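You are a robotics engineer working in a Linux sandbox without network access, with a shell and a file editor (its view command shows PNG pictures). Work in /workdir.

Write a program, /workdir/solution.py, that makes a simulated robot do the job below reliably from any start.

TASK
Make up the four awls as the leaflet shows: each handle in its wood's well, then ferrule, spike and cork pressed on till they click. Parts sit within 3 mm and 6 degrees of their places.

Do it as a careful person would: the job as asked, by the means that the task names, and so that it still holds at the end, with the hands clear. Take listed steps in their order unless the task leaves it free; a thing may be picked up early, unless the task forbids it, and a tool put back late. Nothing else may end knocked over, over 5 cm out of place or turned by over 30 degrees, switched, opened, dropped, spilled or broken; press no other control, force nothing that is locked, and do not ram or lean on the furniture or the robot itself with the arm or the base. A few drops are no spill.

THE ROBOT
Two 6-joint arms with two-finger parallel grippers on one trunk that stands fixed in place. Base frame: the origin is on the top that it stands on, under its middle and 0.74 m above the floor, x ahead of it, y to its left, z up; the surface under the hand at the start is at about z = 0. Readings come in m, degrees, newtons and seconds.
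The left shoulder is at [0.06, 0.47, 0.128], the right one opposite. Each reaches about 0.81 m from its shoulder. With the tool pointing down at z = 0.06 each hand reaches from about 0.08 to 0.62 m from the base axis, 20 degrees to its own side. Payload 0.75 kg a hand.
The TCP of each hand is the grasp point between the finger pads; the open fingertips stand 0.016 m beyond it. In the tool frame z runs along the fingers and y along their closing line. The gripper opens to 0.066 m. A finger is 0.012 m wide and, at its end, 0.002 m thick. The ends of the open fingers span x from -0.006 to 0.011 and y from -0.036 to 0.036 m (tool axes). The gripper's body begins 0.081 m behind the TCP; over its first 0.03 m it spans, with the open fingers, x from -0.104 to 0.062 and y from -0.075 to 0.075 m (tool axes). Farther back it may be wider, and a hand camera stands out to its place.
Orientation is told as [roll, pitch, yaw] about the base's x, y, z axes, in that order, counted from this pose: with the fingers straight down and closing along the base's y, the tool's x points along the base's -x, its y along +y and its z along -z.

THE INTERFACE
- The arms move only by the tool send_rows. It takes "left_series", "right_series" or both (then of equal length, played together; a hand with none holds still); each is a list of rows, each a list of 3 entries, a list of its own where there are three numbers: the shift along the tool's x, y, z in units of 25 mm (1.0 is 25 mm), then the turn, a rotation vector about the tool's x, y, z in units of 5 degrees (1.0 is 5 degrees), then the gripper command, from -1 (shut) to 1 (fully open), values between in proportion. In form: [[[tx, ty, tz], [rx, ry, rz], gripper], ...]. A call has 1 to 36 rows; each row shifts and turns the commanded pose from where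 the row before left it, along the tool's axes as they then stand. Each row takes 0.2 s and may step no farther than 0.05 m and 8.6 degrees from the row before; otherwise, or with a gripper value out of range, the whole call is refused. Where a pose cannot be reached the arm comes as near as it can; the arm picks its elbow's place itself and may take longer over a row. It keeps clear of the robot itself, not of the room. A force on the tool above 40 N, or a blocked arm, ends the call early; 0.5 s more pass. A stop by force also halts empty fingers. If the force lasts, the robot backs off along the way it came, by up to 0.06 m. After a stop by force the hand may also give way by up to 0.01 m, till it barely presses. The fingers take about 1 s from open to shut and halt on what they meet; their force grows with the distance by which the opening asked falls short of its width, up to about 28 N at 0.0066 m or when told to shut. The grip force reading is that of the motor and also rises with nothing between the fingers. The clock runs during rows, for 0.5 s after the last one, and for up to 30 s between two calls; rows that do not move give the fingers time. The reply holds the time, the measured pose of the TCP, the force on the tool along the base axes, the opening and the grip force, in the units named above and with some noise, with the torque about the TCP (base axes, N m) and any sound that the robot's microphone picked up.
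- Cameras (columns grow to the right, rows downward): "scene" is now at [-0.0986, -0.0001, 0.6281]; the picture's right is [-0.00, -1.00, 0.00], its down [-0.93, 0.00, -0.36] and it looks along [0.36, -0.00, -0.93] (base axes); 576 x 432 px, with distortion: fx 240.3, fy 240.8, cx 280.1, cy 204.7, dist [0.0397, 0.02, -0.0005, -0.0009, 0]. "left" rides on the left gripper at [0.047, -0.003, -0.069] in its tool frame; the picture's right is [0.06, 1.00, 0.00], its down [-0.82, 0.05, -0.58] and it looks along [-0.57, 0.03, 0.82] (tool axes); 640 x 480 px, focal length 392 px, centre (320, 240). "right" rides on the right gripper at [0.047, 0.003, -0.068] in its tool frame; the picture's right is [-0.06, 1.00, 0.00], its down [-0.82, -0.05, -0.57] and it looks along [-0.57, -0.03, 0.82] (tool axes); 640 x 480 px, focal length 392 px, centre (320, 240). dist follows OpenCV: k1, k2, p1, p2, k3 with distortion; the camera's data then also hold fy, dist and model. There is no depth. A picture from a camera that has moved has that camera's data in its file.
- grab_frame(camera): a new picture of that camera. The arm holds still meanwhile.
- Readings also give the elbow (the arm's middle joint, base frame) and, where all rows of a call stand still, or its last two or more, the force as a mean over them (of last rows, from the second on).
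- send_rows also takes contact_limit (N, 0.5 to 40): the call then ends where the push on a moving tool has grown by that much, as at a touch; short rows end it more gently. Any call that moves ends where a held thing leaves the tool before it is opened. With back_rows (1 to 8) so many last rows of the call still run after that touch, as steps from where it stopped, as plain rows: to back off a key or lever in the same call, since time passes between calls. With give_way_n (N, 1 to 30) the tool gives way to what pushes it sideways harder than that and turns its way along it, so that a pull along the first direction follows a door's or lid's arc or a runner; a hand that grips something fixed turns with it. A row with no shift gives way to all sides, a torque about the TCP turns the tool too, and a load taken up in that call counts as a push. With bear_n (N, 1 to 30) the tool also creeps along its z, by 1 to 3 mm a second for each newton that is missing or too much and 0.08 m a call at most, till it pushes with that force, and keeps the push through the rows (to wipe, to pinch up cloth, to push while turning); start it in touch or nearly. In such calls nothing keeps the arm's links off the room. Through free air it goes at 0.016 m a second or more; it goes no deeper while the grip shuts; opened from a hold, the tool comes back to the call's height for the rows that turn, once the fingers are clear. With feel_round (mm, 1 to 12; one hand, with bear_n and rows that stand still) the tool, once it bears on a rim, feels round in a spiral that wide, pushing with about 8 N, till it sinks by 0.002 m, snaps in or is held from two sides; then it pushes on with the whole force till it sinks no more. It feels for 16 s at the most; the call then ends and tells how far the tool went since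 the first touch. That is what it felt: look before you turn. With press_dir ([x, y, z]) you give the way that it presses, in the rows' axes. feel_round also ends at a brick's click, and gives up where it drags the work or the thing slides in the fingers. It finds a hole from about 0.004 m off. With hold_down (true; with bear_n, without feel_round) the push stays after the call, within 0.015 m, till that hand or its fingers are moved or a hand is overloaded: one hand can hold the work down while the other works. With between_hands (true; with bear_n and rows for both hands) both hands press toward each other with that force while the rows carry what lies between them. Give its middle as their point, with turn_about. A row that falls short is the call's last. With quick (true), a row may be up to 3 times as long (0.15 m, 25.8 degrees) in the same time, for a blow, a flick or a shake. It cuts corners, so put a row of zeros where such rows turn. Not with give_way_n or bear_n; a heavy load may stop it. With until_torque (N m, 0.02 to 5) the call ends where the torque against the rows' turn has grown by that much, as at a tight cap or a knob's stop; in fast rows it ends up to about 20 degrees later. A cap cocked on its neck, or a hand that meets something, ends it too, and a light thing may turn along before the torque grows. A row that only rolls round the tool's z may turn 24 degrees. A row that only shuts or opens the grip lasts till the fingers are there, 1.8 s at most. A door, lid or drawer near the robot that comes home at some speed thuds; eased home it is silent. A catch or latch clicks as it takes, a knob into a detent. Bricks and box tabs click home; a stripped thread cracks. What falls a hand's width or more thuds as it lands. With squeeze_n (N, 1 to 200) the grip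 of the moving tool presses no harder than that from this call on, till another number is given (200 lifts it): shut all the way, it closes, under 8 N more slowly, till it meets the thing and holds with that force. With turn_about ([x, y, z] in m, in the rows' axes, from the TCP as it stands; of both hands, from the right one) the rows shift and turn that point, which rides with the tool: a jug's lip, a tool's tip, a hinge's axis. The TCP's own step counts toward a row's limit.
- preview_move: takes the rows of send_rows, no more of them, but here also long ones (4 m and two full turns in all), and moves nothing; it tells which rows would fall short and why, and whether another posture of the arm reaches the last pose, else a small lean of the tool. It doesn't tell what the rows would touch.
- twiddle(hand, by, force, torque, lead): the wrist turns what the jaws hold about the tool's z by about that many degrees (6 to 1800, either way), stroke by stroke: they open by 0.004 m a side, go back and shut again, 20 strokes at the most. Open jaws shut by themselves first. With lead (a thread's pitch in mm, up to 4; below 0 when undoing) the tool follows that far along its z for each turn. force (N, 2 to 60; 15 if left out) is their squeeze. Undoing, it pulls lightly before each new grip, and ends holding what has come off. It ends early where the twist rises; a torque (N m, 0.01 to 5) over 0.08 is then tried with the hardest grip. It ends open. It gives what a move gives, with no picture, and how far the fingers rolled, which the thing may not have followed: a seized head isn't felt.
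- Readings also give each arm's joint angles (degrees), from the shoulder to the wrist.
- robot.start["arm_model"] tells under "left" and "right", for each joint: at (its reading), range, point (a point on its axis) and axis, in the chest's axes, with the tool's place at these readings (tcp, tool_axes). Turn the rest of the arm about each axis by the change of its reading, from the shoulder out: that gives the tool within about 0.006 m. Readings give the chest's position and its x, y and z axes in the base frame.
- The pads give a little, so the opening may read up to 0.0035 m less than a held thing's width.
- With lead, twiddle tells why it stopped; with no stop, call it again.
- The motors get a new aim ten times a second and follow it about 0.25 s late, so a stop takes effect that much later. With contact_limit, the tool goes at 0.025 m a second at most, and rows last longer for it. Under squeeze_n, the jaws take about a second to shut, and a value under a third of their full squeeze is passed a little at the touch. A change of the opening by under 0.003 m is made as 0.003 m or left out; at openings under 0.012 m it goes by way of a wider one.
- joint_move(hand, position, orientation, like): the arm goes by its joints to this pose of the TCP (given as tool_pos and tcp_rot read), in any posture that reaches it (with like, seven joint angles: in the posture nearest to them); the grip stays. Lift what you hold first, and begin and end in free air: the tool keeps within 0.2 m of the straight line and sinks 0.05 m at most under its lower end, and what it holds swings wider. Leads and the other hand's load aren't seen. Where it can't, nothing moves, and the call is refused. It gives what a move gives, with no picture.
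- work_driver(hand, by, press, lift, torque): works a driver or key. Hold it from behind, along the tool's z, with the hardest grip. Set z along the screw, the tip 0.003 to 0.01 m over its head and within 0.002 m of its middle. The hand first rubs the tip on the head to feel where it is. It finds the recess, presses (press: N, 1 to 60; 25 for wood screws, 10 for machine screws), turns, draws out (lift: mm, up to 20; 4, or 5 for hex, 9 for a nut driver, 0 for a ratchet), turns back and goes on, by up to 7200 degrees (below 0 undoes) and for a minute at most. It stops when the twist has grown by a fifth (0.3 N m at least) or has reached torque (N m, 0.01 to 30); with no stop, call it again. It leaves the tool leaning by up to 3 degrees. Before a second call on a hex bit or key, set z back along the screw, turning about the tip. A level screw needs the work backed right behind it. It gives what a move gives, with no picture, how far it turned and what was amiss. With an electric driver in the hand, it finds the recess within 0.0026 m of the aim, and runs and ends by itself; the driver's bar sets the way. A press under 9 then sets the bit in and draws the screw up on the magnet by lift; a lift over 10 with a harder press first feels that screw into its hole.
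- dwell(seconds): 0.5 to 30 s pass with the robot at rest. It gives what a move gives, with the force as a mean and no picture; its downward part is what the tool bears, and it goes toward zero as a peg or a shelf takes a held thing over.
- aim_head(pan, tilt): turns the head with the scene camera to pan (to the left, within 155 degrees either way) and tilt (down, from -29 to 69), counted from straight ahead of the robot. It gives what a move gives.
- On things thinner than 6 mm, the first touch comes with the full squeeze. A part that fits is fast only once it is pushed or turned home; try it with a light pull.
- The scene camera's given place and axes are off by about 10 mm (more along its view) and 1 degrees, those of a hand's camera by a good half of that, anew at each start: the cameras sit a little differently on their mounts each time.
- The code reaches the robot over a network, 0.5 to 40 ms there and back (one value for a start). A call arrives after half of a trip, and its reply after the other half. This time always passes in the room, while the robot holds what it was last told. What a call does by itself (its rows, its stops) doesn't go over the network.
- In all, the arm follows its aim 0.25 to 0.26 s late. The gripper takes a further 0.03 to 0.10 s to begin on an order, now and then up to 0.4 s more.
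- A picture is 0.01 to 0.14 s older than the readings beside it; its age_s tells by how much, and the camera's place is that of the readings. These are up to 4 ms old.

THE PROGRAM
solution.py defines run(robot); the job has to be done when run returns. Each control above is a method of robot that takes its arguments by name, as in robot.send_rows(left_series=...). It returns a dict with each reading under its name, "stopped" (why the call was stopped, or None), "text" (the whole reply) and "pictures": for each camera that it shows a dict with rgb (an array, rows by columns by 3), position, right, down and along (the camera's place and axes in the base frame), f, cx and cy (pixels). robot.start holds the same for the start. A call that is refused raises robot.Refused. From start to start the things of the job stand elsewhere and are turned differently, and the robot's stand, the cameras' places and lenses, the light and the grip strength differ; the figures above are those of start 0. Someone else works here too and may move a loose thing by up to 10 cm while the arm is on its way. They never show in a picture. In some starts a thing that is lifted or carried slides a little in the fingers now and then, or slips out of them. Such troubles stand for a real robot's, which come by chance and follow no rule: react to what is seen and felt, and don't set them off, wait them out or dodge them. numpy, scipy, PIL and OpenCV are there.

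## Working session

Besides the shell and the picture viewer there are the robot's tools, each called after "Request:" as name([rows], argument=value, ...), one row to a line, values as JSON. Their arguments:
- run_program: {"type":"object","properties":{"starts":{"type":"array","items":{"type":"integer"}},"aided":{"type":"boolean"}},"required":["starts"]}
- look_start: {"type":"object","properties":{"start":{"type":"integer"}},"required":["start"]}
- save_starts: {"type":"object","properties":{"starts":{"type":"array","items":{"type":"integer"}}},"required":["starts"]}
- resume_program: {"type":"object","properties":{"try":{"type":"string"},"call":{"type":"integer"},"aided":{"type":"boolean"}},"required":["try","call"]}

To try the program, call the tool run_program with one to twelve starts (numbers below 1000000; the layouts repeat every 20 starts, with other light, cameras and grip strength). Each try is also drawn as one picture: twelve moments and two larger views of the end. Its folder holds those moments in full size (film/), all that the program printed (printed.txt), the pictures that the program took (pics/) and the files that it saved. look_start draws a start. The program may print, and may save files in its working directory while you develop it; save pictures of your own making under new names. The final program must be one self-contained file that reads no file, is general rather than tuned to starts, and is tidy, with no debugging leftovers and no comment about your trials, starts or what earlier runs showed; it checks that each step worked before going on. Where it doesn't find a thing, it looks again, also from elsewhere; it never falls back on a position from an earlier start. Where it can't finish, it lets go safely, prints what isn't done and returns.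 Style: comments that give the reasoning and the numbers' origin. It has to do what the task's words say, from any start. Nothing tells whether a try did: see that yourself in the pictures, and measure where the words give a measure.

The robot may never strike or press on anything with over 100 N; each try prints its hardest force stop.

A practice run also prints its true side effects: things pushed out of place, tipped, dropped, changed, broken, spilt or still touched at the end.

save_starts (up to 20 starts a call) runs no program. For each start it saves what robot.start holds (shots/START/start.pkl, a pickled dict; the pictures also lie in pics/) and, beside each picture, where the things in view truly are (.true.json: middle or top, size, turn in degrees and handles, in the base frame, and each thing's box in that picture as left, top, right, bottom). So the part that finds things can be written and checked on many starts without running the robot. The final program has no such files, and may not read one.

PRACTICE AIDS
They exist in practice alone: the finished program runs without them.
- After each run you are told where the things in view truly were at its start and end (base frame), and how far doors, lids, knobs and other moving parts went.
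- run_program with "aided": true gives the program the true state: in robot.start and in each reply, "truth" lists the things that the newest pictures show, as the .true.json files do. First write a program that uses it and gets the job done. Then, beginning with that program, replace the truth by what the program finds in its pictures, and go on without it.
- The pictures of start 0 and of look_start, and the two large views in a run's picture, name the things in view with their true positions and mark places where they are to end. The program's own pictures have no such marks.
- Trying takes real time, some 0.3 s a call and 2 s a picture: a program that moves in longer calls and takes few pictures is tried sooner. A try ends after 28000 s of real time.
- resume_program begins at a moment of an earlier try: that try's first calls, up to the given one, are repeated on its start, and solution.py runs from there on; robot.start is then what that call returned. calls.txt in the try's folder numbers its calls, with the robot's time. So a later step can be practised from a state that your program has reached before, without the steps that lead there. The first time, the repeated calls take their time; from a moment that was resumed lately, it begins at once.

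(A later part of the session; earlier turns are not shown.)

Request:
run_program(starts=[1,7,10], aided=true)

```text
start 1: the program ran to its end; ended at 252 s after 215 calls; force stops 0; side effects: none; picture: runs/007_start1/film.png
truly, at the start (base frame, m): blackwood handle middle [0.303, 0.178, 0.04], turned 8.0 degrees; boxwood handle middle [0.272, 0.427, 0.04], turned 12.0 degrees; padauk handle middle [0.345, 0.424, 0.04], turned -37.0 degrees; purpleheart handle middle [0.249, 0.162, 0.04], turned -71.0 degrees; brass ferrule middle [0.198, 0.368, 0.007], turned 109.0 degrees; steel spike middle [0.504, -0.147, 0.052], turned 105.0 degrees; cork guard middle [0.179, -0.186, 0.008], turned 81.0 degrees; brass ferrule middle [0.21, 0.243, 0.007], turned -88.0 degrees; steel spike middle [0.515, -0.186, 0.052], turned 105.0 degrees; cork guard middle [0.232, -0.266, 0.008], turned -30.0 degrees; brass ferrule middle [0.407, 0.339, 0.007], turned -90.0 degrees; steel spike middle [0.525, -0.225, 0.052], turned 105.0 degrees; cork guard middle [0.35, -0.106, 0.008], turned -110.0 degrees; brass ferrule middle [0.177, 0.284, 0.007], turned -147.0 degrees; steel spike middle [0.536, -0.263, 0.052], turned 105.0 degrees; cork guard middle [0.274, -0.109, 0.008], turned -7.0 degrees
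truly, at the end (base frame, m): blackwood handle middle [0.303, 0.178, 0.04], turned 8.0 degrees; boxwood handle middle [0.272, 0.427, 0.04], turned 12.0 degrees; padauk handle middle [0.345, 0.424, 0.04], turned -37.0 degrees; purpleheart handle middle [0.249, 0.162, 0.04], turned -71.0 degrees; brass ferrule middle [0.198, 0.368, 0.007], turned 109.0 degrees; steel spike middle [0.504, -0.147, 0.052], turned 105.0 degrees; cork guard middle [0.179, -0.186, 0.008], turned 81.0 degrees; brass ferrule middle [0.21, 0.243, 0.007], turned -88.0 degrees; steel spike middle [0.515, -0.186, 0.052], turned 105.0 degrees; cork guard middle [0.232, -0.266, 0.008], turned -30.0 degrees; brass ferrule middle [0.407, 0.339, 0.007], turned -90.0 degrees; steel spike middle [0.525, -0.225, 0.052], turned 105.0 degrees; cork guard middle [0.35, -0.106, 0.008], turned -110.0 degrees; brass ferrule middle [0.177, 0.284, 0.007], turned -147.0 degrees; steel spike middle [0.536, -0.263, 0.052], turned 105.0 degrees; cork guard middle [0.274, -0.109, 0.008], turned -7.0 degrees
29), np.float64(1.22), np.float64(2.74)] [np.float64(1.68), np.float64(1.27), np.float64(1.74), np.float64(0.9), np.float64(1.08)] [np.float64(1.15), np.float64(0.87), np.float64(1.02), np.float64(0.47), np.float64(1.09)] [ 0.07  1.4   0.43  0.65  0.06 -0.14  0.36  0.93  0.22  0.09  0.2   0.98]
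left [np.float64(1.09), np.float64(1.0), np.float64(0.44), np.float64(0.36), np.float64(2.92)] [np.float64(0.93), np.float64(0.9), np.float64(0.77), np.float64(0.58), np.float64(0.48)] [np.float64(1.15), np.float64(1.03), np.float64(1.69), np.float64(1.39), np.float64(0.7)] [np.float64(0.95), np.float64(1.73), np.float64(1.85), np.float64(1.62), np.float64(0.5)] [-0.15  1.11  0.78  0.99 -0.22 -0.14  0.5   1.12 -0.18  0.09  0.3   1.17]
right [np.float64(6.8), np.float64(2.49), np.float64(0.73), np.float64(1.06), np.float64(1.49)] [np.float64(1.64), np.float64(0.61), np.float64(3.53), np.float64(1.01), np.float64(2.3)] [np.float64(1.33), np.float64(1.16), np.float64(0.97), np.float64(1.02), np.float64(0.94)] [np.float64(1.25), np.float64(1.05), np.float64(1.1), np.float64(0.62), np.float64(3.45)] [-0.03  1.53  0.09  0.16  0.01  0.1   0.35  0.47  0.24  0.48  0.38  0.44]
right [np.float64(2.17), np.float64(0.87), np.float64(1.58), np.float64(1.55), np.float64(0.59)] [np.float64(1.61), np.float64(0.64), np.float64(0.61), np.float64(0.84), np.float64(0.7)] [np.float64(0.43), np.float64(0.78), np.float64(1.15), np.float64(0.83), np.float64(1.07)] [np.float64(1.59), np.float64(1.36), np.float64(0.57), np.float64(1.74), np.float64(1.07)] [ 0.38  1.36  0.36  0.16 -0.09  0.44 -0.04  0.31  0.09  2.28  0.02  0.06]
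right [np.float64(2.48), np.float64(1.53), np.float64(2.26), np.float64(1.93), np.float64(1.28)] [np.float64(2.18), np.float64(1.09), np.float64(0.56), np.float64(2.77), np.float64(1.45)] [np.float64(1.84), np.float64(2.3), np.float64(1.25), np.float64(0.63), np.float64(0.54)] [np.float64(0.77), np.float64(0.59), np.float64(1.49), np.float64(1.3), np.float64(1.5)] [ 0.38  1.6   0.09  0.16  0.43  1.79 -0.09  0.39  0.47  5.03 -0.18 -0.15]
right [np.float64(1.34), np.float64(2.04), np.float64(0.92), np.float64(1.1), np.float64(0.64)] [np.float64(1.51), np.float64(2.8), np.float64(1.4), np.float64(0.72), np.float64(1.3)] [np.float64(1.98), np.float64(2.07), np.float64(1.84), np.float64(2.23), np.float64(1.97)] [np.float64(1.99), np.float64(1.81), np.float64(2.44), np.float64(1.06), np.float64(1.11)] [ 0.35  2.04 -0.58  0.16  1.39  2.27 -0.08 -0.    1.51  5.46 -0.18  0.03]

start 7: the program ran to its end; ended at 267 s after 214 calls; force stops 0; side effects: none; picture: runs/007_start7/film.png
truly, at the start (base frame, m): blackwood handle middle [0.106, 0.21, 0.04], turned 97.0 degrees; boxwood handle middle [0.233, 0.41, 0.04], turned -36.0 degrees; padauk handle middle [0.358, 0.32, 0.04], turned -109.0 degrees; purpleheart handle middle [0.258, 0.346, 0.04], turned 37.0 degrees; brass ferrule middle [0.182, 0.078, 0.007], turned -108.0 degrees; steel spike middle [0.371, -0.07, 0.052], turned 65.0 degrees; cork guard middle [0.325, -0.313, 0.008], turned 98.0 degrees; brass ferrule middle [0.053, 0.21, 0.007], turned 64.0 degrees; steel spike middle [0.354, -0.106, 0.052], turned 65.0 degrees; cork guard middle [0.282, -0.25, 0.008], turned 30.0 degrees; brass ferrule middle [0.049, 0.064, 0.007], turned 168.0 degrees; steel spike middle [0.337, -0.143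, 0.052], turned 65.0 degrees; cork guard middle [0.332, -0.001, 0.008], turned -39.0 degrees; brass ferrule middle [0.391, 0.17, 0.007], turned 4.0 degrees; steel spike middle [0.32, -0.179, 0.052], turned 65.0 degrees; cork guard middle [0.35, -0.242, 0.008], turned -141.0 degrees
truly, at the end (base frame, m): blackwood handle middle [0.106, 0.21, 0.04], turned 97.0 degrees; boxwood handle middle [0.233, 0.41, 0.04], turned -36.0 degrees; padauk handle middle [0.358, 0.32, 0.04], turned -109.0 degrees; purpleheart handle middle [0.258, 0.346, 0.04], turned 37.0 degrees; brass ferrule middle [0.182, 0.078, 0.007], turned -108.0 degrees; steel spike middle [0.371, -0.07, 0.052], turned 65.0 degrees; cork guard middle [0.325, -0.313, 0.008], turned 98.0 degrees; brass ferrule middle [0.053, 0.21, 0.007], turned 64.0 degrees; steel spike middle [0.354, -0.106, 0.052], turned 65.0 degrees; cork guard middle [0.282, -0.25, 0.008], turned 30.0 degrees; brass ferrule middle [0.049, 0.064, 0.007], turned 168.0 degrees; steel spike middle [0.337, -0.143, 0.052], turned 65.0 degrees; cork guard middle [0.332, -0.001, 0.008], turned -39.0 degrees; brass ferrule middle [0.391, 0.17, 0.007], turned 4.0 degrees; steel spike middle [0.32, -0.179, 0.052], turned 65.0 degrees; cork guard middle [0.35, -0.242, 0.008], turned -141.0 degrees
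float64(0.68), np.float64(1.25), np.float64(0.75), np.float64(1.64), np.float64(0.74)] [np.float64(1.21), np.float64(0.86), np.float64(1.38), np.float64(0.6), np.float64(0.45)] [np.float64(1.55), np.float64(1.09), np.float64(0.92), np.float64(1.09), np.float64(0.46)] [ 0.59  0.65  0.6   0.2  -0.22  0.95 -0.38  0.73 -0.05  2.64  0.58 -0.25]
left [np.float64(1.45), np.float64(0.65), np.float64(1.78), np.float64(1.83), np.float64(1.04)] [np.float64(1.41), np.float64(1.23), np.float64(1.39), np.float64(1.17), np.float64(1.16)] [np.float64(1.28), np.float64(0.24)] [np.float64(1.56), np.float64(0.45), np.float64(0.64), np.float64(1.1), np.float64(1.28)] [ 0.36  1.09  0.56 -0.23 -0.23  0.65  0.13  0.74  0.3   2.08  0.67  0.05]
right [np.float64(2.15), np.float64(1.34), np.float64(1.52), np.float64(2.1), np.float64(0.96)] [np.float64(3.44), np.float64(1.58), np.float64(0.88), np.float64(1.15), np.float64(0.87)] [np.float64(1.05), np.float64(1.2), np.float64(1.25), np.float64(0.69), np.float64(0.78)] [np.float64(0.84), np.float64(0.84), np.float64(0.36), np.float64(0.65), np.float64(0.62)] [ 1.17  1.11  0.44  0.2  -0.11  1.99 -0.23  0.62  0.3   7.15  0.02  0.2 ]
right [np.float64(1.19), np.float64(3.1), np.float64(3.47), np.float64(3.47), np.float64(1.41)] [np.float64(1.74), np.float64(1.66), np.float64(1.83), np.float64(2.31), np.float64(1.92)] [np.float64(1.75), np.float64(1.61), np.float64(2.31), np.float64(2.08), np.float64(1.85)] [np.float64(1.54), np.float64(1.42), np.float64(3.12), np.float64(2.04), np.float64(2.59)] [ 0.71  1.92 -0.17  0.2   0.25  1.63 -0.24  0.14  0.65  9.7  -0.27 -0.  ]
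right [np.float64(2.36), np.float64(1.41), np.float64(1.0), np.float64(0.6), np.float64(0.63)] [np.float64(1.0), np.float64(1.43), np.float64(1.62), np.float64(0.67), np.float64(2.16)] [np.float64(0.42), np.float64(0.32), np.float64(1.32), np.float64(2.04), np.float64(2.16)] [np.float64(0.47), np.float64(0.67), np.float64(2.41), np.float64(3.93), np.float64(0.77)] [ 1.64  1.55 -0.49  0.2   0.2   1.32 -0.47  0.1   0.51 12.   -0.68 -0.15]
right [np.float64(2.77), np.float64(1.89), np.float64(3.86), np.float64(2.42), np.float64(2.63)] [np.float64(1.69), np.float64(2.28), np.float64(1.24), np.float64(1.34), np.float64(0.62)] [np.float64(2.02), np.float64(2.21), np.float64(1.35), np.float64(1.48), np.float64(0.82)] [np.float64(1.57), np.float64(1.62), np.float64(0.71), np.float64(2.55), np.float64(2.46)] [ 1.54  1.51  0.04  0.2   0.18  1.26 -0.73  0.42  0.43 12.66  0.09 -0.25]

start 10: the program ran to its end; ended at 250 s after 209 calls; force stops 0; side effects: none; picture: runs/007_start10/film.png
truly, at the start (base frame, m): blackwood handle middle [0.211, 0.146, 0.04], turned -34.0 degrees; boxwood handle middle [0.349, 0.279, 0.04], turned 2.0 degrees; padauk handle middle [0.212, 0.236, 0.04], turned -86.0 degrees; purpleheart handle middle [0.19, 0.412, 0.04], turned 92.0 degrees; brass ferrule middle [0.381, 0.053, 0.007], turned -94.0 degrees; steel spike middle [0.235, -0.174, 0.052], turned 108.0 degrees; cork guard middle [0.259, -0.041, 0.008], turned -180.0 degrees; brass ferrule middle [0.401, 0.175, 0.007], turned -52.0 degrees; steel spike middle [0.247, -0.212, 0.052], turned 108.0 degrees; cork guard middle [0.42, -0.106, 0.008], turned 21.0 degrees; brass ferrule middle [0.458, 0.383, 0.007], turned 103.0 degrees; steel spike middle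 [0.259, -0.25, 0.052], turned 108.0 degrees; cork guard middle [0.207, 0.076, 0.008], turned 114.0 degrees; brass ferrule middle [0.367, -0.169, 0.007], turned -86.0 degrees; steel spike middle [0.271, -0.289, 0.052], turned 108.0 degrees; cork guard middle [0.34, -0.34, 0.008], turned -162.0 degrees
truly, at the end (base frame, m): blackwood handle middle [0.211, 0.146, 0.04], turned -34.0 degrees; boxwood handle middle [0.349, 0.279, 0.04], turned 2.0 degrees; padauk handle middle [0.212, 0.236, 0.04], turned -86.0 degrees; purpleheart handle middle [0.19, 0.412, 0.04], turned 92.0 degrees; brass ferrule middle [0.381, 0.053, 0.007], turned -94.0 degrees; steel spike middle [0.235, -0.174, 0.052], turned 108.0 degrees; cork guard middle [0.259, -0.041, 0.008], turned -180.0 degrees; brass ferrule middle [0.401, 0.175, 0.007], turned -52.0 degrees; steel spike middle [0.247, -0.212, 0.052], turned 108.0 degrees; cork guard middle [0.42, -0.106, 0.008], turned 21.0 degrees; brass ferrule middle [0.458, 0.383, 0.007], turned 103.0 degrees; steel spike middle [0.259, -0.25, 0.052], turned 108.0 degrees; cork guard middle [0.207, 0.076, 0.008], turned 114.0 degrees; brass ferrule middle [0.367, -0.169, 0.007], turned -86.0 degrees; steel spike middle [0.271, -0.289, 0.052], turned 108.0 degrees; cork guard middle [0.34, -0.34, 0.008], turned -162.0 degrees
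at64(1.45), np.float64(1.63), np.float64(0.46), np.float64(0.43), np.float64(0.19)] [np.float64(0.94), np.float64(0.88), np.float64(0.73), np.float64(0.74), np.float64(1.86)] [np.float64(1.07), np.float64(0.99), np.float64(1.65), np.float64(0.65), np.float64(0.66)] [np.float64(0.9), np.float64(0.93), np.float64(0.35), np.float64(0.49), np.float64(0.23)] [-0.05  1.15  0.23 -0.03  0.11  0.22  0.17  0.65  0.34  0.44  0.19 -0.13]
left [np.float64(0.75), np.float64(1.07), np.float64(0.4), np.float64(1.17), np.float64(0.56)] [np.float64(0.84), np.float64(0.79), np.float64(0.5), np.float64(0.53), np.float64(0.33)] [np.float64(0.88), np.float64(0.51), np.float64(1.96), np.float64(0.65), np.float64(0.6)] [np.float64(0.82), np.float64(0.69), np.float64(0.46), np.float64(0.37), np.float64(0.39)] [ 0.03  1.03  0.49 -0.03  0.02  0.28  0.21  0.75  0.19  0.44  0.11 -0.08]
right [np.float64(5.0), np.float64(0.54), np.float64(0.48), np.float64(0.08)] [np.float64(1.68), np.float64(0.6), np.float64(1.42), np.float64(1.16), np.float64(0.98)] [np.float64(1.91), np.float64(0.77), np.float64(0.58), np.float64(1.08), np.float64(1.05)] [np.float64(1.45), np.float64(1.08), np.float64(1.05), np.float64(0.46), np.float64(1.45)] [-0.11  1.27  0.41  1.25  0.11 -0.12  0.31  0.8   0.11 -0.28  0.01  0.38]
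right [np.float64(0.45), np.float64(0.26)] [np.float64(0.75), np.float64(0.73), np.float64(1.06), np.float64(0.91), np.float64(0.85)] [np.float64(0.94), np.float64(1.83), np.float64(0.7), np.float64(0.63), np.float64(1.21)] [np.float64(0.83), np.float64(0.6), np.float64(0.78), np.float64(0.25)] [0.18 1.52 0.38 1.25 0.47 0.28 0.13 0.64 0.43 0.23 0.2  0.31]
right [np.float64(1.3), np.float64(0.63), np.float64(1.77), np.float64(1.49), np.float64(0.7)] [np.float64(2.23), np.float64(1.03), np.float64(1.28), np.float64(1.63), np.float64(1.09)] [np.float64(2.12), np.float64(2.48), np.float64(2.7), np.float64(1.84), np.float64(1.82)] [np.float64(1.18), np.float64(0.9), np.float64(0.61), np.float64(1.36), np.float64(1.44)] [ 0.08  1.71 -0.1   1.25  0.7   0.29  0.23  0.37  1.03  0.47 -0.51  0.36]
right [np.float64(2.31), np.float64(1.04), np.float64(2.54), np.float64(2.18), np.float64(1.67)] [np.float64(0.45), np.float64(2.31), np.float64(2.48), np.float64(0.47), np.float64(0.35)] [np.float64(1.93), np.float64(0.45), np.float64(0.98), np.float64(0.77), np.float64(1.44)] [np.float64(1.37), np.float64(0.52), np.float64(0.04)] [ 0.02  1.74  0.35  1.16  0.51  0.1   0.23  0.66  0.56  0.33 -0.01  0.22]
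```

```bash
cd /workdir; ls; cat src/a_geom.py src/b_arm.py
```

```text
base.py
dev.py
exp1.py
exp_arm.py
fing.pkl
fingfit.py
kin.py
montage.py
pics
rackfit.pkl
rackfit.py
racks.pkl
runs
shots
solution.py
src
start0
t1.py
top0.py
v
vis0.py
import re

import cv2
import numpy as np
from scipy.ndimage import gaussian_filter1d
from scipy.spatial import ConvexHull
from scipy.spatial.transform import Rotation

MM = 1e-3
DEG = np.pi / 180
UP = np.array([0.0, 0.0, 1.0])
TOOL_DOWN = np.diag([-1.0, 1.0, -1.0])  # the tool's axes at roll = pitch = yaw = 0


class Setback(Exception):
    """A step did not go as meant; the caller looks again and tries anew."""


# ---------------------------------------------------------------- poses (4 x 4 matrices)

def unit(v):
    return v / (np.linalg.norm(v, axis=-1, keepdims=True) + 1e-12)


def turn(rotvec):
    return Rotation.from_rotvec(rotvec).as_matrix()


def rotvec(R):
    return Rotation.from_matrix(R).as_rotvec()


def pose(p=(0, 0, 0), R=np.eye(3)):
    T = np.eye(4)
    T[:3, :3], T[:3, 3] = R, p
    return T


def inverse(T):
    return pose(-T[:3, :3].T @ T[:3, 3], T[:3, :3].T)


def apply(T, points):
    return np.asarray(points, float) @ T[:3, :3].T + T[:3, 3]


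def shifted(T, d):
    return pose(T[:3, 3] + d, T[:3, :3])


def nudged(T, twist):
    """T shifted by twist[:3] and turned about its own origin by twist[3:]."""
    return pose(T[:3, 3] + twist[:3], turn(twist[3:]) @ T[:3, :3])


def twist_to(A, B):
    """The twist with nudged(A, twist) == B."""
    return np.r_[B[:3, 3] - A[:3, 3], rotvec(B[:3, :3] @ A[:3, :3].T)]


def rotation_onto(a, b):
    """The least turn that takes the unit vector a to b."""
    axis = np.cross(a, b)
    return turn(unit(axis) * np.arctan2(np.linalg.norm(axis), a @ b))


def nearest_rotation(M):
    u, _, vt = np.linalg.svd(M)
    return u @ vt


def heading(azimuth):
    return np.array([np.cos(azimuth), np.sin(azimuth), 0.0])


def attitude(azimuth, lean):
    """Tool axes with a level closing line. The camera looks toward the azimuth; a positive lean
    swings the fingers that way too, so that the camera hangs under the hand."""
    return turn(UP * azimuth) @ turn([0, -lean, 0]) @ TOOL_DOWN


# ---------------------------------------------------------------- the arms

JOINTS = [0, 1, 3, 4, 5, 6]  # the readings' third joint is fixed


class Chain:
    """Kinematics of one arm, from the model that the robot hands over."""

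    def __init__(self, model, chest):
        self.at = np.radians(model["at"])[JOINTS]
        self.limits = np.radians(model["range"])[JOINTS]
        self.points = np.array(model["point"])[JOINTS] + chest
        self.axes = unit(np.array(model["axis"])[JOINTS])
        self.tool = pose(np.array(model["tcp"]) + chest, nearest_rotation(np.transpose(model["tool_axes"])))

    def forward(self, q):
        """Tool pose, its Jacobian and the joints' places."""
        T, points, axes = np.eye(4), [], []
        for R, point, axis in zip(turn(self.axes * (q - self.at)[:, None]), self.points, self.axes):
            points.append(apply(T, point))
            axes.append(T[:3, :3] @ axis)
            T = T @ pose(point - R @ point, R)
        T, points, axes = T @ self.tool, np.array(points), np.array(axes)
        return T, np.vstack([np.cross(axes, T[:3, 3] - points).T, axes.T]), points

    def solve(self, goal, q):
        """The joint angles near q that give this pose."""
        q = q.copy()
        for _ in range(40):
            T, J, _ = self.forward(q)
            miss = twist_to(T, goal)
            if np.abs(miss).max() < 2e-6:
                break
            step = np.linalg.solve(J.T @ J + 1e-6 * np.eye(6), J.T @ miss)
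            q += step * min(1, 0.3 / np.abs(step).max())
        return q
```

```bash
cd /workdir; cat src/c_vision.py
```

```text
# ---------------------------------------------------------------- shapes

def segment(a, b, count, lo=0.05, hi=0.95):
    """Points along a line, and its direction at each."""
    a, b = np.array(a, float), np.array(b, float)
    return a + np.linspace(lo, hi, count)[:, None] * (b - a), np.tile(unit(b - a), (count, 1))


def circle(centre, radius, count):
    a = (np.arange(count) + 0.5) * 2 * np.pi / count
    return centre + radius * np.c_[np.cos(a), np.sin(a), 0 * a], np.c_[-np.sin(a), np.cos(a), 0 * a]


class Convex:
    """A convex solid that can hide things."""

    def __init__(self, corners):
        self.planes = np.unique(ConvexHull(corners).equations.round(7), axis=0)

    def hides(self, eye, points):
        start = self.planes[:, :3] @ eye + self.planes[:, 3]
        rate = (points - eye) @ self.planes[:, :3].T
        t = -start / np.where(np.abs(rate) < 1e-12, 1e-12, rate)
        enter = np.where(rate < 0, t, 0).max(1)
        return np.maximum(enter, 0) < np.minimum(np.where(rate >= 0, t, 1).min(1), 0.995)


class Turned:
    """A part that is round about its z. The profile lists (radius, z) in mm from the middle of
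    the foot outward, up and back in; a third entry marks a sharp edge that shows as a line."""

    def __init__(self, profile):
        self.profile = np.array([p[:2] for p in profile]) * MM
        self.sharp = [i for i, p in enumerate(profile) if len(p) > 2]
        self.radius, self.height = self.profile.max(0)
        step = np.roll(self.profile, -1, 0) - self.profile
        self.normals = unit(np.c_[step[:, 1], -step[:, 0]])
        self.spacing = 0.9 * MM if self.radius < 10 * MM else 1.3 * MM
        at, normal = [], []
        for i, length in enumerate(np.linalg.norm(step, axis=1)):
            if self.normals[i, 0] > 0.05:
                count = max(1, round(length / self.spacing))
                at += [self.profile[i] + step[i] * (k + 0.5) / count for k in range(count)]
                normal += [self.normals[i]] * count
        self.flank, self.flank_normals = np.array(at), np.array(normal)
        # The section as a picture, 0.1 mm a cell, for testing lines of sight.
        self.section = np.zeros((int(self.height * 1e4) + 4, int(self.radius * 1e4) + 4), np.uint8)
        cv2.fillPoly(self.section, [np.round(self.profile * 1e4 + [0, 1]).astype(np.int32)], 1)
        self.section = cv2.erode(self.section, np.ones((3, 3), np.uint8))

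    def outline(self, eye):
        """Edge points as seen from the eye: places, normals of their planes of sight (outward),
        and the colour step expected across them (none: anything may lie behind)."""
        reach, bearing = np.hypot(eye[0], eye[1]), np.arctan2(eye[1], eye[0])
        (r, z), (nr, nz) = self.flank.T, self.flank_normals.T
        cos = (r - nz * (eye[2] - z) / nr) / reach
        points, normals = [], []
        for side in (1, -1):
            a = bearing + side * np.arccos(np.clip(cos, -1, 1))
            points.append(np.c_[r * np.cos(a), r * np.sin(a), z][np.abs(cos) < 1])
            normals.append(np.c_[nr * np.cos(a), nr * np.sin(a), nz][np.abs(cos) < 1])
        for i, (r, z) in enumerate(self.profile):
            if r < 0.5 * MM:
                continue
            ring, along = circle([0, 0, z], r, max(12, int(2 * np.pi * r / self.spacing)))
            faces = [np.c_[ring[:, :2] / r * n[0], np.full(len(ring), n[1])] for n in self.normals[[i - 1, i]]]
            seen = [((eye - ring) * n).sum(1) > 0 for n in faces]
            keep = seen[0] | seen[1] if i in self.sharp else seen[0] ^ seen[1]
            normal = unit(np.cross(ring - eye, along))
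            normal *= np.sign((normal * (faces[0] + faces[1])).sum(1))[:, None]
            points.append(ring[keep])
            normals.append(normal[keep])
        points, normals = np.vstack(points), np.vstack(normals)
        keep = ~self.hides(eye, points + 0.15 * MM * normals)
        return points[keep], normals[keep], np.zeros((keep.sum(), 3))

    def hides(self, eye, points):
        ray = points - eye
        flat = (ray[:, :2] ** 2).sum(1) + 1e-12
        nearest = -(ray[:, :2] @ eye[:2]) / flat
        half = np.sqrt(np.maximum(self.radius ** 2 - eye[:2] @ eye[:2] + nearest ** 2 * flat, 0) / flat)
        ends = np.sort((np.array([0, self.height]) - eye[2]) / (ray[:, 2:] + 1e-12), axis=1)
        lo = np.maximum(np.maximum(nearest - half, ends[:, 0]), 0)
        hi = np.minimum(np.minimum(nearest + half, ends[:, 1]), 0.996)
        near = np.flatnonzero(hi > lo)
        t = lo[near, None] + (hi - lo)[near, None] * np.linspace(0, 1, 40)
        x = eye + t[..., None] * ray[near, None]
        row = np.clip(np.round(x[..., 2] * 1e4 + 1).astype(int), 0, self.section.shape[0] - 1)
        col = np.clip(np.round(np.hypot(x[..., 0], x[..., 1]) * 1e4).astype(int), 0, self.section.shape[1] - 1)
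        hidden = np.zeros(len(points), bool)
        hidden[near] = self.section[row, col].any(1)
        return hidden


class Edged:
    """A body with fixed edges. Each runs so that, seen from outside, the colour step given with
    it (red, green, blue) is met on crossing it from left to right."""

    def __init__(self, edges, solids):
        self.points, self.along = (np.vstack([e[0][k] for e in edges]) for k in (0, 1))
        self.steps = np.vstack([np.tile(unit(np.array(e[1], float)), (len(e[0][0]), 1)) for e in edges])
        self.solids = solids

    def outline(self, eye):
        return self.points, unit(np.cross(self.points - eye, self.along)), self.steps

    def hides(self, eye, points):
        return np.any([solid.hides(eye, points) for solid in self.solids], axis=0)


def box_corners(lo, hi):
    return np.array([[x, y, z] for x in (lo[0], hi[0]) for y in (lo[1], hi[1]) for z in (lo[2], hi[2])])


def rectangle(lo, hi, z, spacing):
    corners = [(lo[0], lo[1], z), (hi[0], lo[1], z), (hi[0], hi[1], z), (lo[0], hi[1], z)]
    return [segment(a, b, max(3, int(np.linalg.norm(np.subtract(a, b)) / spacing)), 0.08, 0.92)
            for a, b in zip(corners, corners[1:] + corners[:1])]


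# The rack, measured in pictures. Its origin is on its top, in the middle of the row of wells; x
# points away from the labels.
RACK_HEIGHT = 0.032
RACK_LO, RACK_HI = np.array([-0.046, -0.1446]), np.array([0.0295, 0.1446])
WELLS = np.array([[0, y, 0] for y in (0.096, 0.032, -0.032, -0.096)])
LABEL_AT, LABEL_HALF = np.array([-0.034, 0]), np.array([0.00653, 0.02903])


def rack_shape():
    edges = [(side, (-1, -0.3, 0)) for side in rectangle(RACK_LO, RACK_HI, 0, 0.005)[:3]]
    for well in WELLS:
        middle = well[:2] + LABEL_AT
        edges += [(side, (0, -0.3, -1)) for side in rectangle(middle - LABEL_HALF, middle + LABEL_HALF, 0.0002, 0.003)]
        edges.append((circle(well, 0.01875, 32), (1, 1, 0.5)))
    return Edged(edges, [Convex(box_corners([*RACK_LO, -RACK_HEIGHT], [*RACK_HI, -0.0005]))])


def finger_shape(opening):
    """Both fingers in the tool's frame. The corners (mm, y from the pad) were triangulated in the
    hand cameras' pictures: the fingers meet at their tips and spread behind them."""
    near, far, outer = (9.0, 0.04, 16.1), (-0.9, -0.11, 15.8), (9.0, 1.57, 16.1)
    far_back, outer_back = (-18.1, 4.74, -31.0), (15.8, 16.5, -18.0)
    tip = [near, far, outer, (-0.9, 1.6, 15.8), (-25, 6.7, -50), (-25, 28, -50), (22.2, 6.7, -50), (22.2, 30.5, -50)]
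    root = box_corners((-27, 8, -81), (24, 45, -42))
    edges, solids = [], []
    for side in (1, -1):
        def place(p):
            return (np.array(p) * MM + [0, opening / 2, 0]) * [1, side, 1]
        for a, b, count, lo, hi in ((near, far, 10, 0.1, 0.9), (far, far_back, 30, 0.03, 1), (outer_back, outer, 30, 0, 0.97)):
            points, along = segment(place(a), place(b), count, lo, hi)
            edges.append(((points, along * side), (1, 1, 1)))
        solids += [Convex(place(tip)), Convex(place(root))]
    return Edged(edges, solids)


RACK = rack_shape()


# ---------------------------------------------------------------- pictures and fitting

class Body:
    """A shape at a pose. With a parent, the pose is in the parent's frame and rides along."""

    def __init__(self, shape, T, parent=None):
        self.shape, self.T, self.parent = shape, T, parent

    @property
    def world(self):
        return self.T if self.parent is None else self.parent.world @ self.T

    @world.setter
    def world(self, T):
        self.T = T if self.parent is None else inverse(self.parent.world) @ T

    def rides_on(self, other):
        return self is other or (self.parent is not None and self.parent.rides_on(other))

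    def hides(self, eye, points):
        back = inverse(self.world)
        return self.shape.hides(apply(back, eye), apply(back, points))


def camera_pose(shot):
    return pose(shot["position"], nearest_rotation(np.transpose([shot["right"], shot["down"], shot["along"]])))


class Picture:
    """A picture, freed of lens distortion, and the body that is its camera."""

    def __init__(self, shot, camera):
        self.camera, self.f = camera, shot["f"]
        self.centre = np.array([shot["cx"], shot["cy"]]) - 0.5  # pixel middles have whole numbers
        rgb = np.ascontiguousarray(shot["rgb"])
        if "dist" in shot:
            lens, plain = (np.array([[self.f, 0, self.centre[0]], [0, fy, self.centre[1]], [0, 0, 1]])
                           for fy in (shot["fy"], self.f))
            rgb = cv2.undistort(rgb, lens, np.asarray(shot["dist"], float), None, plain)
        self.rgb = rgb.astype(np.float32)
        self.size = np.array(rgb.shape[1::-1])

    @property
    def eye(self):
        return self.camera.world[:3, 3]

    def project(self, points):
        """Pixels and depths of points in the world."""
        x = apply(inverse(self.camera.world), points)
        return x[..., :2] / np.maximum(x[..., 2:], 1e-3) * self.f + self.centre, x[..., 2]

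    def rays(self, pixels):
        xy = (np.asarray(pixels, float) - self.centre) / self.f
        return np.concatenate([xy, np.ones_like(xy[..., :1])], -1) @ self.camera.world[:3, :3].T

    def on_level(self, pixels, z):
        rays = self.rays(pixels)
        return self.eye + rays * (z - self.eye[2]) / rays[..., 2:]

    def inside(self, pixels, border=4):
        return ((pixels > border) & (pixels < self.size - 1 - border)).all(-1)

    def sample(self, pixels, image=None):
        pixels = pixels.astype(np.float32)
        return cv2.remap(self.rgb if image is None else image, pixels[..., 0], pixels[..., 1],
                         cv2.INTER_LINEAR, borderMode=cv2.BORDER_REPLICATE)

    def outline(self, body, blockers):
        """The body's edge points in view: world places, pixels, normals in the picture, the pixels
        that each moves along its normal for a shift in the world, and the colour steps."""
        T = body.world
        points, normals, steps = body.shape.outline(apply(inverse(T), self.eye))
        points, normals = apply(T, points), normals @ T[:3, :3].T
        pixels, depth = self.project(points)
        keep = self.inside(pixels) & (depth > 0.02)
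        for other in blockers:
            if other is not body and keep.any():
                # An edge within 2 pixels of something nearer is as good as hidden.
                aside = normals[keep] * (2 * depth[keep, None] / self.f)
                keep[keep] = ~(other.hides(self.eye, points[keep] + aside) | other.hides(self.eye, points[keep] - aside))
        flat = (normals @ self.camera.world[:3, :3])[:, :2]
        gain = normals * (self.f / (np.maximum(depth, 1e-3) * (np.linalg.norm(flat, axis=1) + 1e-9)))[:, None]
        return points[keep], pixels[keep], unit(flat)[keep], gain[keep], steps[keep]

    def edges(self, pixels, normals, steps, reach):
        """How far along each normal the edge lies, and its contrast against the local brightness."""
        s = np.arange(-2 * round(reach) - 5, 2 * round(reach) + 6) / 2
        line = pixels[:, None] + s[:, None] * normals[:, None]
        along = np.c_[-normals[:, 1], normals[:, 0]][:, None]
        cut = sum(self.sample(line + k * along) for k in (-1, 0, 1)) / 3
        slope = 2 * gaussian_filter1d(cut, 1.4, axis=1, order=1)
        known = steps.any(1)[:, None]
        rise = np.where(known, np.einsum("nkc,nc->nk", slope, steps), np.linalg.norm(slope, axis=2))
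        contrast = rise / (gaussian_filter1d(cut.mean(2), 4, axis=1) + 20)
        peak = (rise[:, 4:-4] >= rise[:, 3:-5]) & (rise[:, 4:-4] > rise[:, 5:-3])
        # Beyond a clear contrast, nearness counts for more than strength.
        merit = np.where(peak, np.tanh(contrast[:, 4:-4] / 0.12), 0) * np.exp(-0.5 * (s[4:-4] / (0.8 * reach)) ** 2)
        k, i = merit.argmax(1) + 4, np.arange(len(pixels))
        a, b, c = rise[i, k - 1], rise[i, k], rise[i, k + 1]
        offset = s[k] + 0.5 * np.clip(0.5 * (a - c) / np.minimum(a - 2 * b + c, -1e-6), -1, 1)
        return offset, np.where(merit.max(1) > 0, contrast[i, k], 0)

    def gradients(self, blur):
        smooth = np.log(cv2.GaussianBlur(self.rgb, (0, 0), blur) + 20)
        return np.stack([cv2.Sobel(smooth, cv2.CV_32F, *d) / 8 for d in ((1, 0), (0, 1))], 2) * blur

    def search(self, body, blockers, reach, variants=(None,), blur=1.5):
        """Slides the body's outline over the picture, for each of some poses of it. Returns the
        best score (0 to 1) and the world pose that goes with it."""
        field, kept, best = self.gradients(blur), body.T, (-1.0, body.world)
        stride = max(1, int(blur))
        grid = np.arange(-(int(reach) // stride), int(reach) // stride + 1) * stride
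        shifts = np.stack(np.meshgrid(grid, grid), -1).reshape(-1, 2)
        for variant in variants:
            if variant is not None:
                body.world = variant
            points, pixels, normals, _, steps = self.outline(body, blockers)
            if len(points) >= 12:
                pick = np.linspace(0, len(points) - 1, min(len(points), 120)).astype(int)
                at = np.clip(np.round(pixels[pick]).astype(int) + shifts[:, None], 0, self.size - 1)
                slope = field[at[..., 1], at[..., 0]]
                nx, ny = normals[pick].T[:, :, None].astype(np.float32)
                across = slope[..., 0, :] * nx + slope[..., 1, :] * ny
                if steps.any():
                    rise = (across * steps[pick].astype(np.float32)).sum(2)
                else:
                    lengthwise = slope[..., 1, :] * nx - slope[..., 0, :] * ny
                    rise = np.linalg.norm(across, axis=2) - np.linalg.norm(lengthwise, axis=2)
                score = np.tanh(rise / 0.08).mean(1) * (1 - 0.15 * (shifts ** 2).sum(1) / (reach ** 2 + 1))
                if score.max() > best[0]:
                    middle, depth = self.project(points.mean(0))
                    moved = (self.rays(middle + shifts[score.argmax()]) - self.rays(middle)) * depth
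                    best = score.max(), shifted(body.world, moved)
            body.T = kept
        return best


def spread(shift, tilt, axes=np.eye(3)):
    """Inverse covariance of a twist, from standard deviations (mm, degrees) along these axes."""
    info = np.zeros((6, 6))
    info[:3, :3] = axes @ np.diag(1 / (np.broadcast_to(shift, 3) * MM) ** 2) @ axes.T
    info[3:, 3:] = axes @ np.diag(1 / (np.broadcast_to(tilt, 3) * DEG) ** 2) @ axes.T
    return info


def fit(views, free, blockers, reaches=(6, 4, 3, 2, 2)):
    """Moves bodies until their outlines lie on the edges in the pictures.

    views: (picture, body) pairs. free: (body, expected world pose, inverse covariance) for each
    body that may move, hands included. Returns for each view the share and the number of its edge
    points that found an edge, and the covariance of all the twists."""
    bodies = [body for body, _, _ in free]
    expected = [T if body.parent is None else inverse(body.parent.world) @ T for body, T, _ in free]
    size = 6 * len(free)
    swell = np.zeros(len(views))  # blur and gloss make an outline look a little fat or thin
    for reach in reaches:
        prior = np.diag(np.r_[np.zeros(size), np.full(len(views), 1 / 0.2 ** 2)])
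        pull = np.r_[np.zeros(size), -swell]
        for k, (body, _, info) in enumerate(free):
            prior[6 * k:6 * k + 6, 6 * k:6 * k + 6] = info
            goal = expected[k] if body.parent is None else body.parent.world @ expected[k]
            pull[6 * k:6 * k + 6] = twist_to(body.world, goal)
        rows, misses, weights, quality = [np.zeros((0, len(pull)))], [[]], [[]], []
        for v, (picture, body) in enumerate(views):
            points, pixels, normals, gain, steps = picture.outline(body, blockers)
            if len(points) < 6:
                quality.append((0.0, 0))
                continue
            miss, contrast = picture.edges(pixels + swell[v] * normals, normals, steps, reach)
            J = np.zeros((len(points), len(pull)))
            J[:, size + v] = 1
            for k, mover in enumerate(bodies):
                sign = int(body.rides_on(mover)) - int(picture.camera.rides_on(mover))
                if sign:
                    J[:, 6 * k:6 * k + 6] = sign * np.c_[gain, np.cross(points - mover.world[:3, 3], gain)]
            found = (contrast > 0.025) & (np.abs(miss) < 1.0)
            quality.append((found.mean(), found.sum()))
            rows.append(J)
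            misses.append(miss)
            # Neighbouring points err alike, so a view counts as some 50 of 0.35 pixel at most.
            weights.append(np.clip((contrast - 0.015) / 0.05, 0, 1) * min(1, 50 / len(points)) / 0.35 ** 2)
        J, miss, weight = np.vstack(rows), np.concatenate(misses), np.concatenate(weights)
        step = np.zeros(len(pull))
        for width in reach * np.array([1.0, 0.6, 0.4, 0.25, 0.25]):
            w = weight / (1 + ((miss - J @ step) / width) ** 2) ** 2
            normal = prior + J.T @ (J * w[:, None])
            step = np.linalg.solve(normal, prior @ pull + J.T @ (w * miss))
        moved = [nudged(body.world, step[6 * k:6 * k + 6]) for k, body in enumerate(bodies)]
        moved = [T if body.parent is None else inverse(body.parent.world) @ T for body, T in zip(bodies, moved)]
        for body, T in zip(bodies, moved):
            body.T = T
        swell += step[size:]
    return quality, np.linalg.inv(normal)[:size, :size]
```

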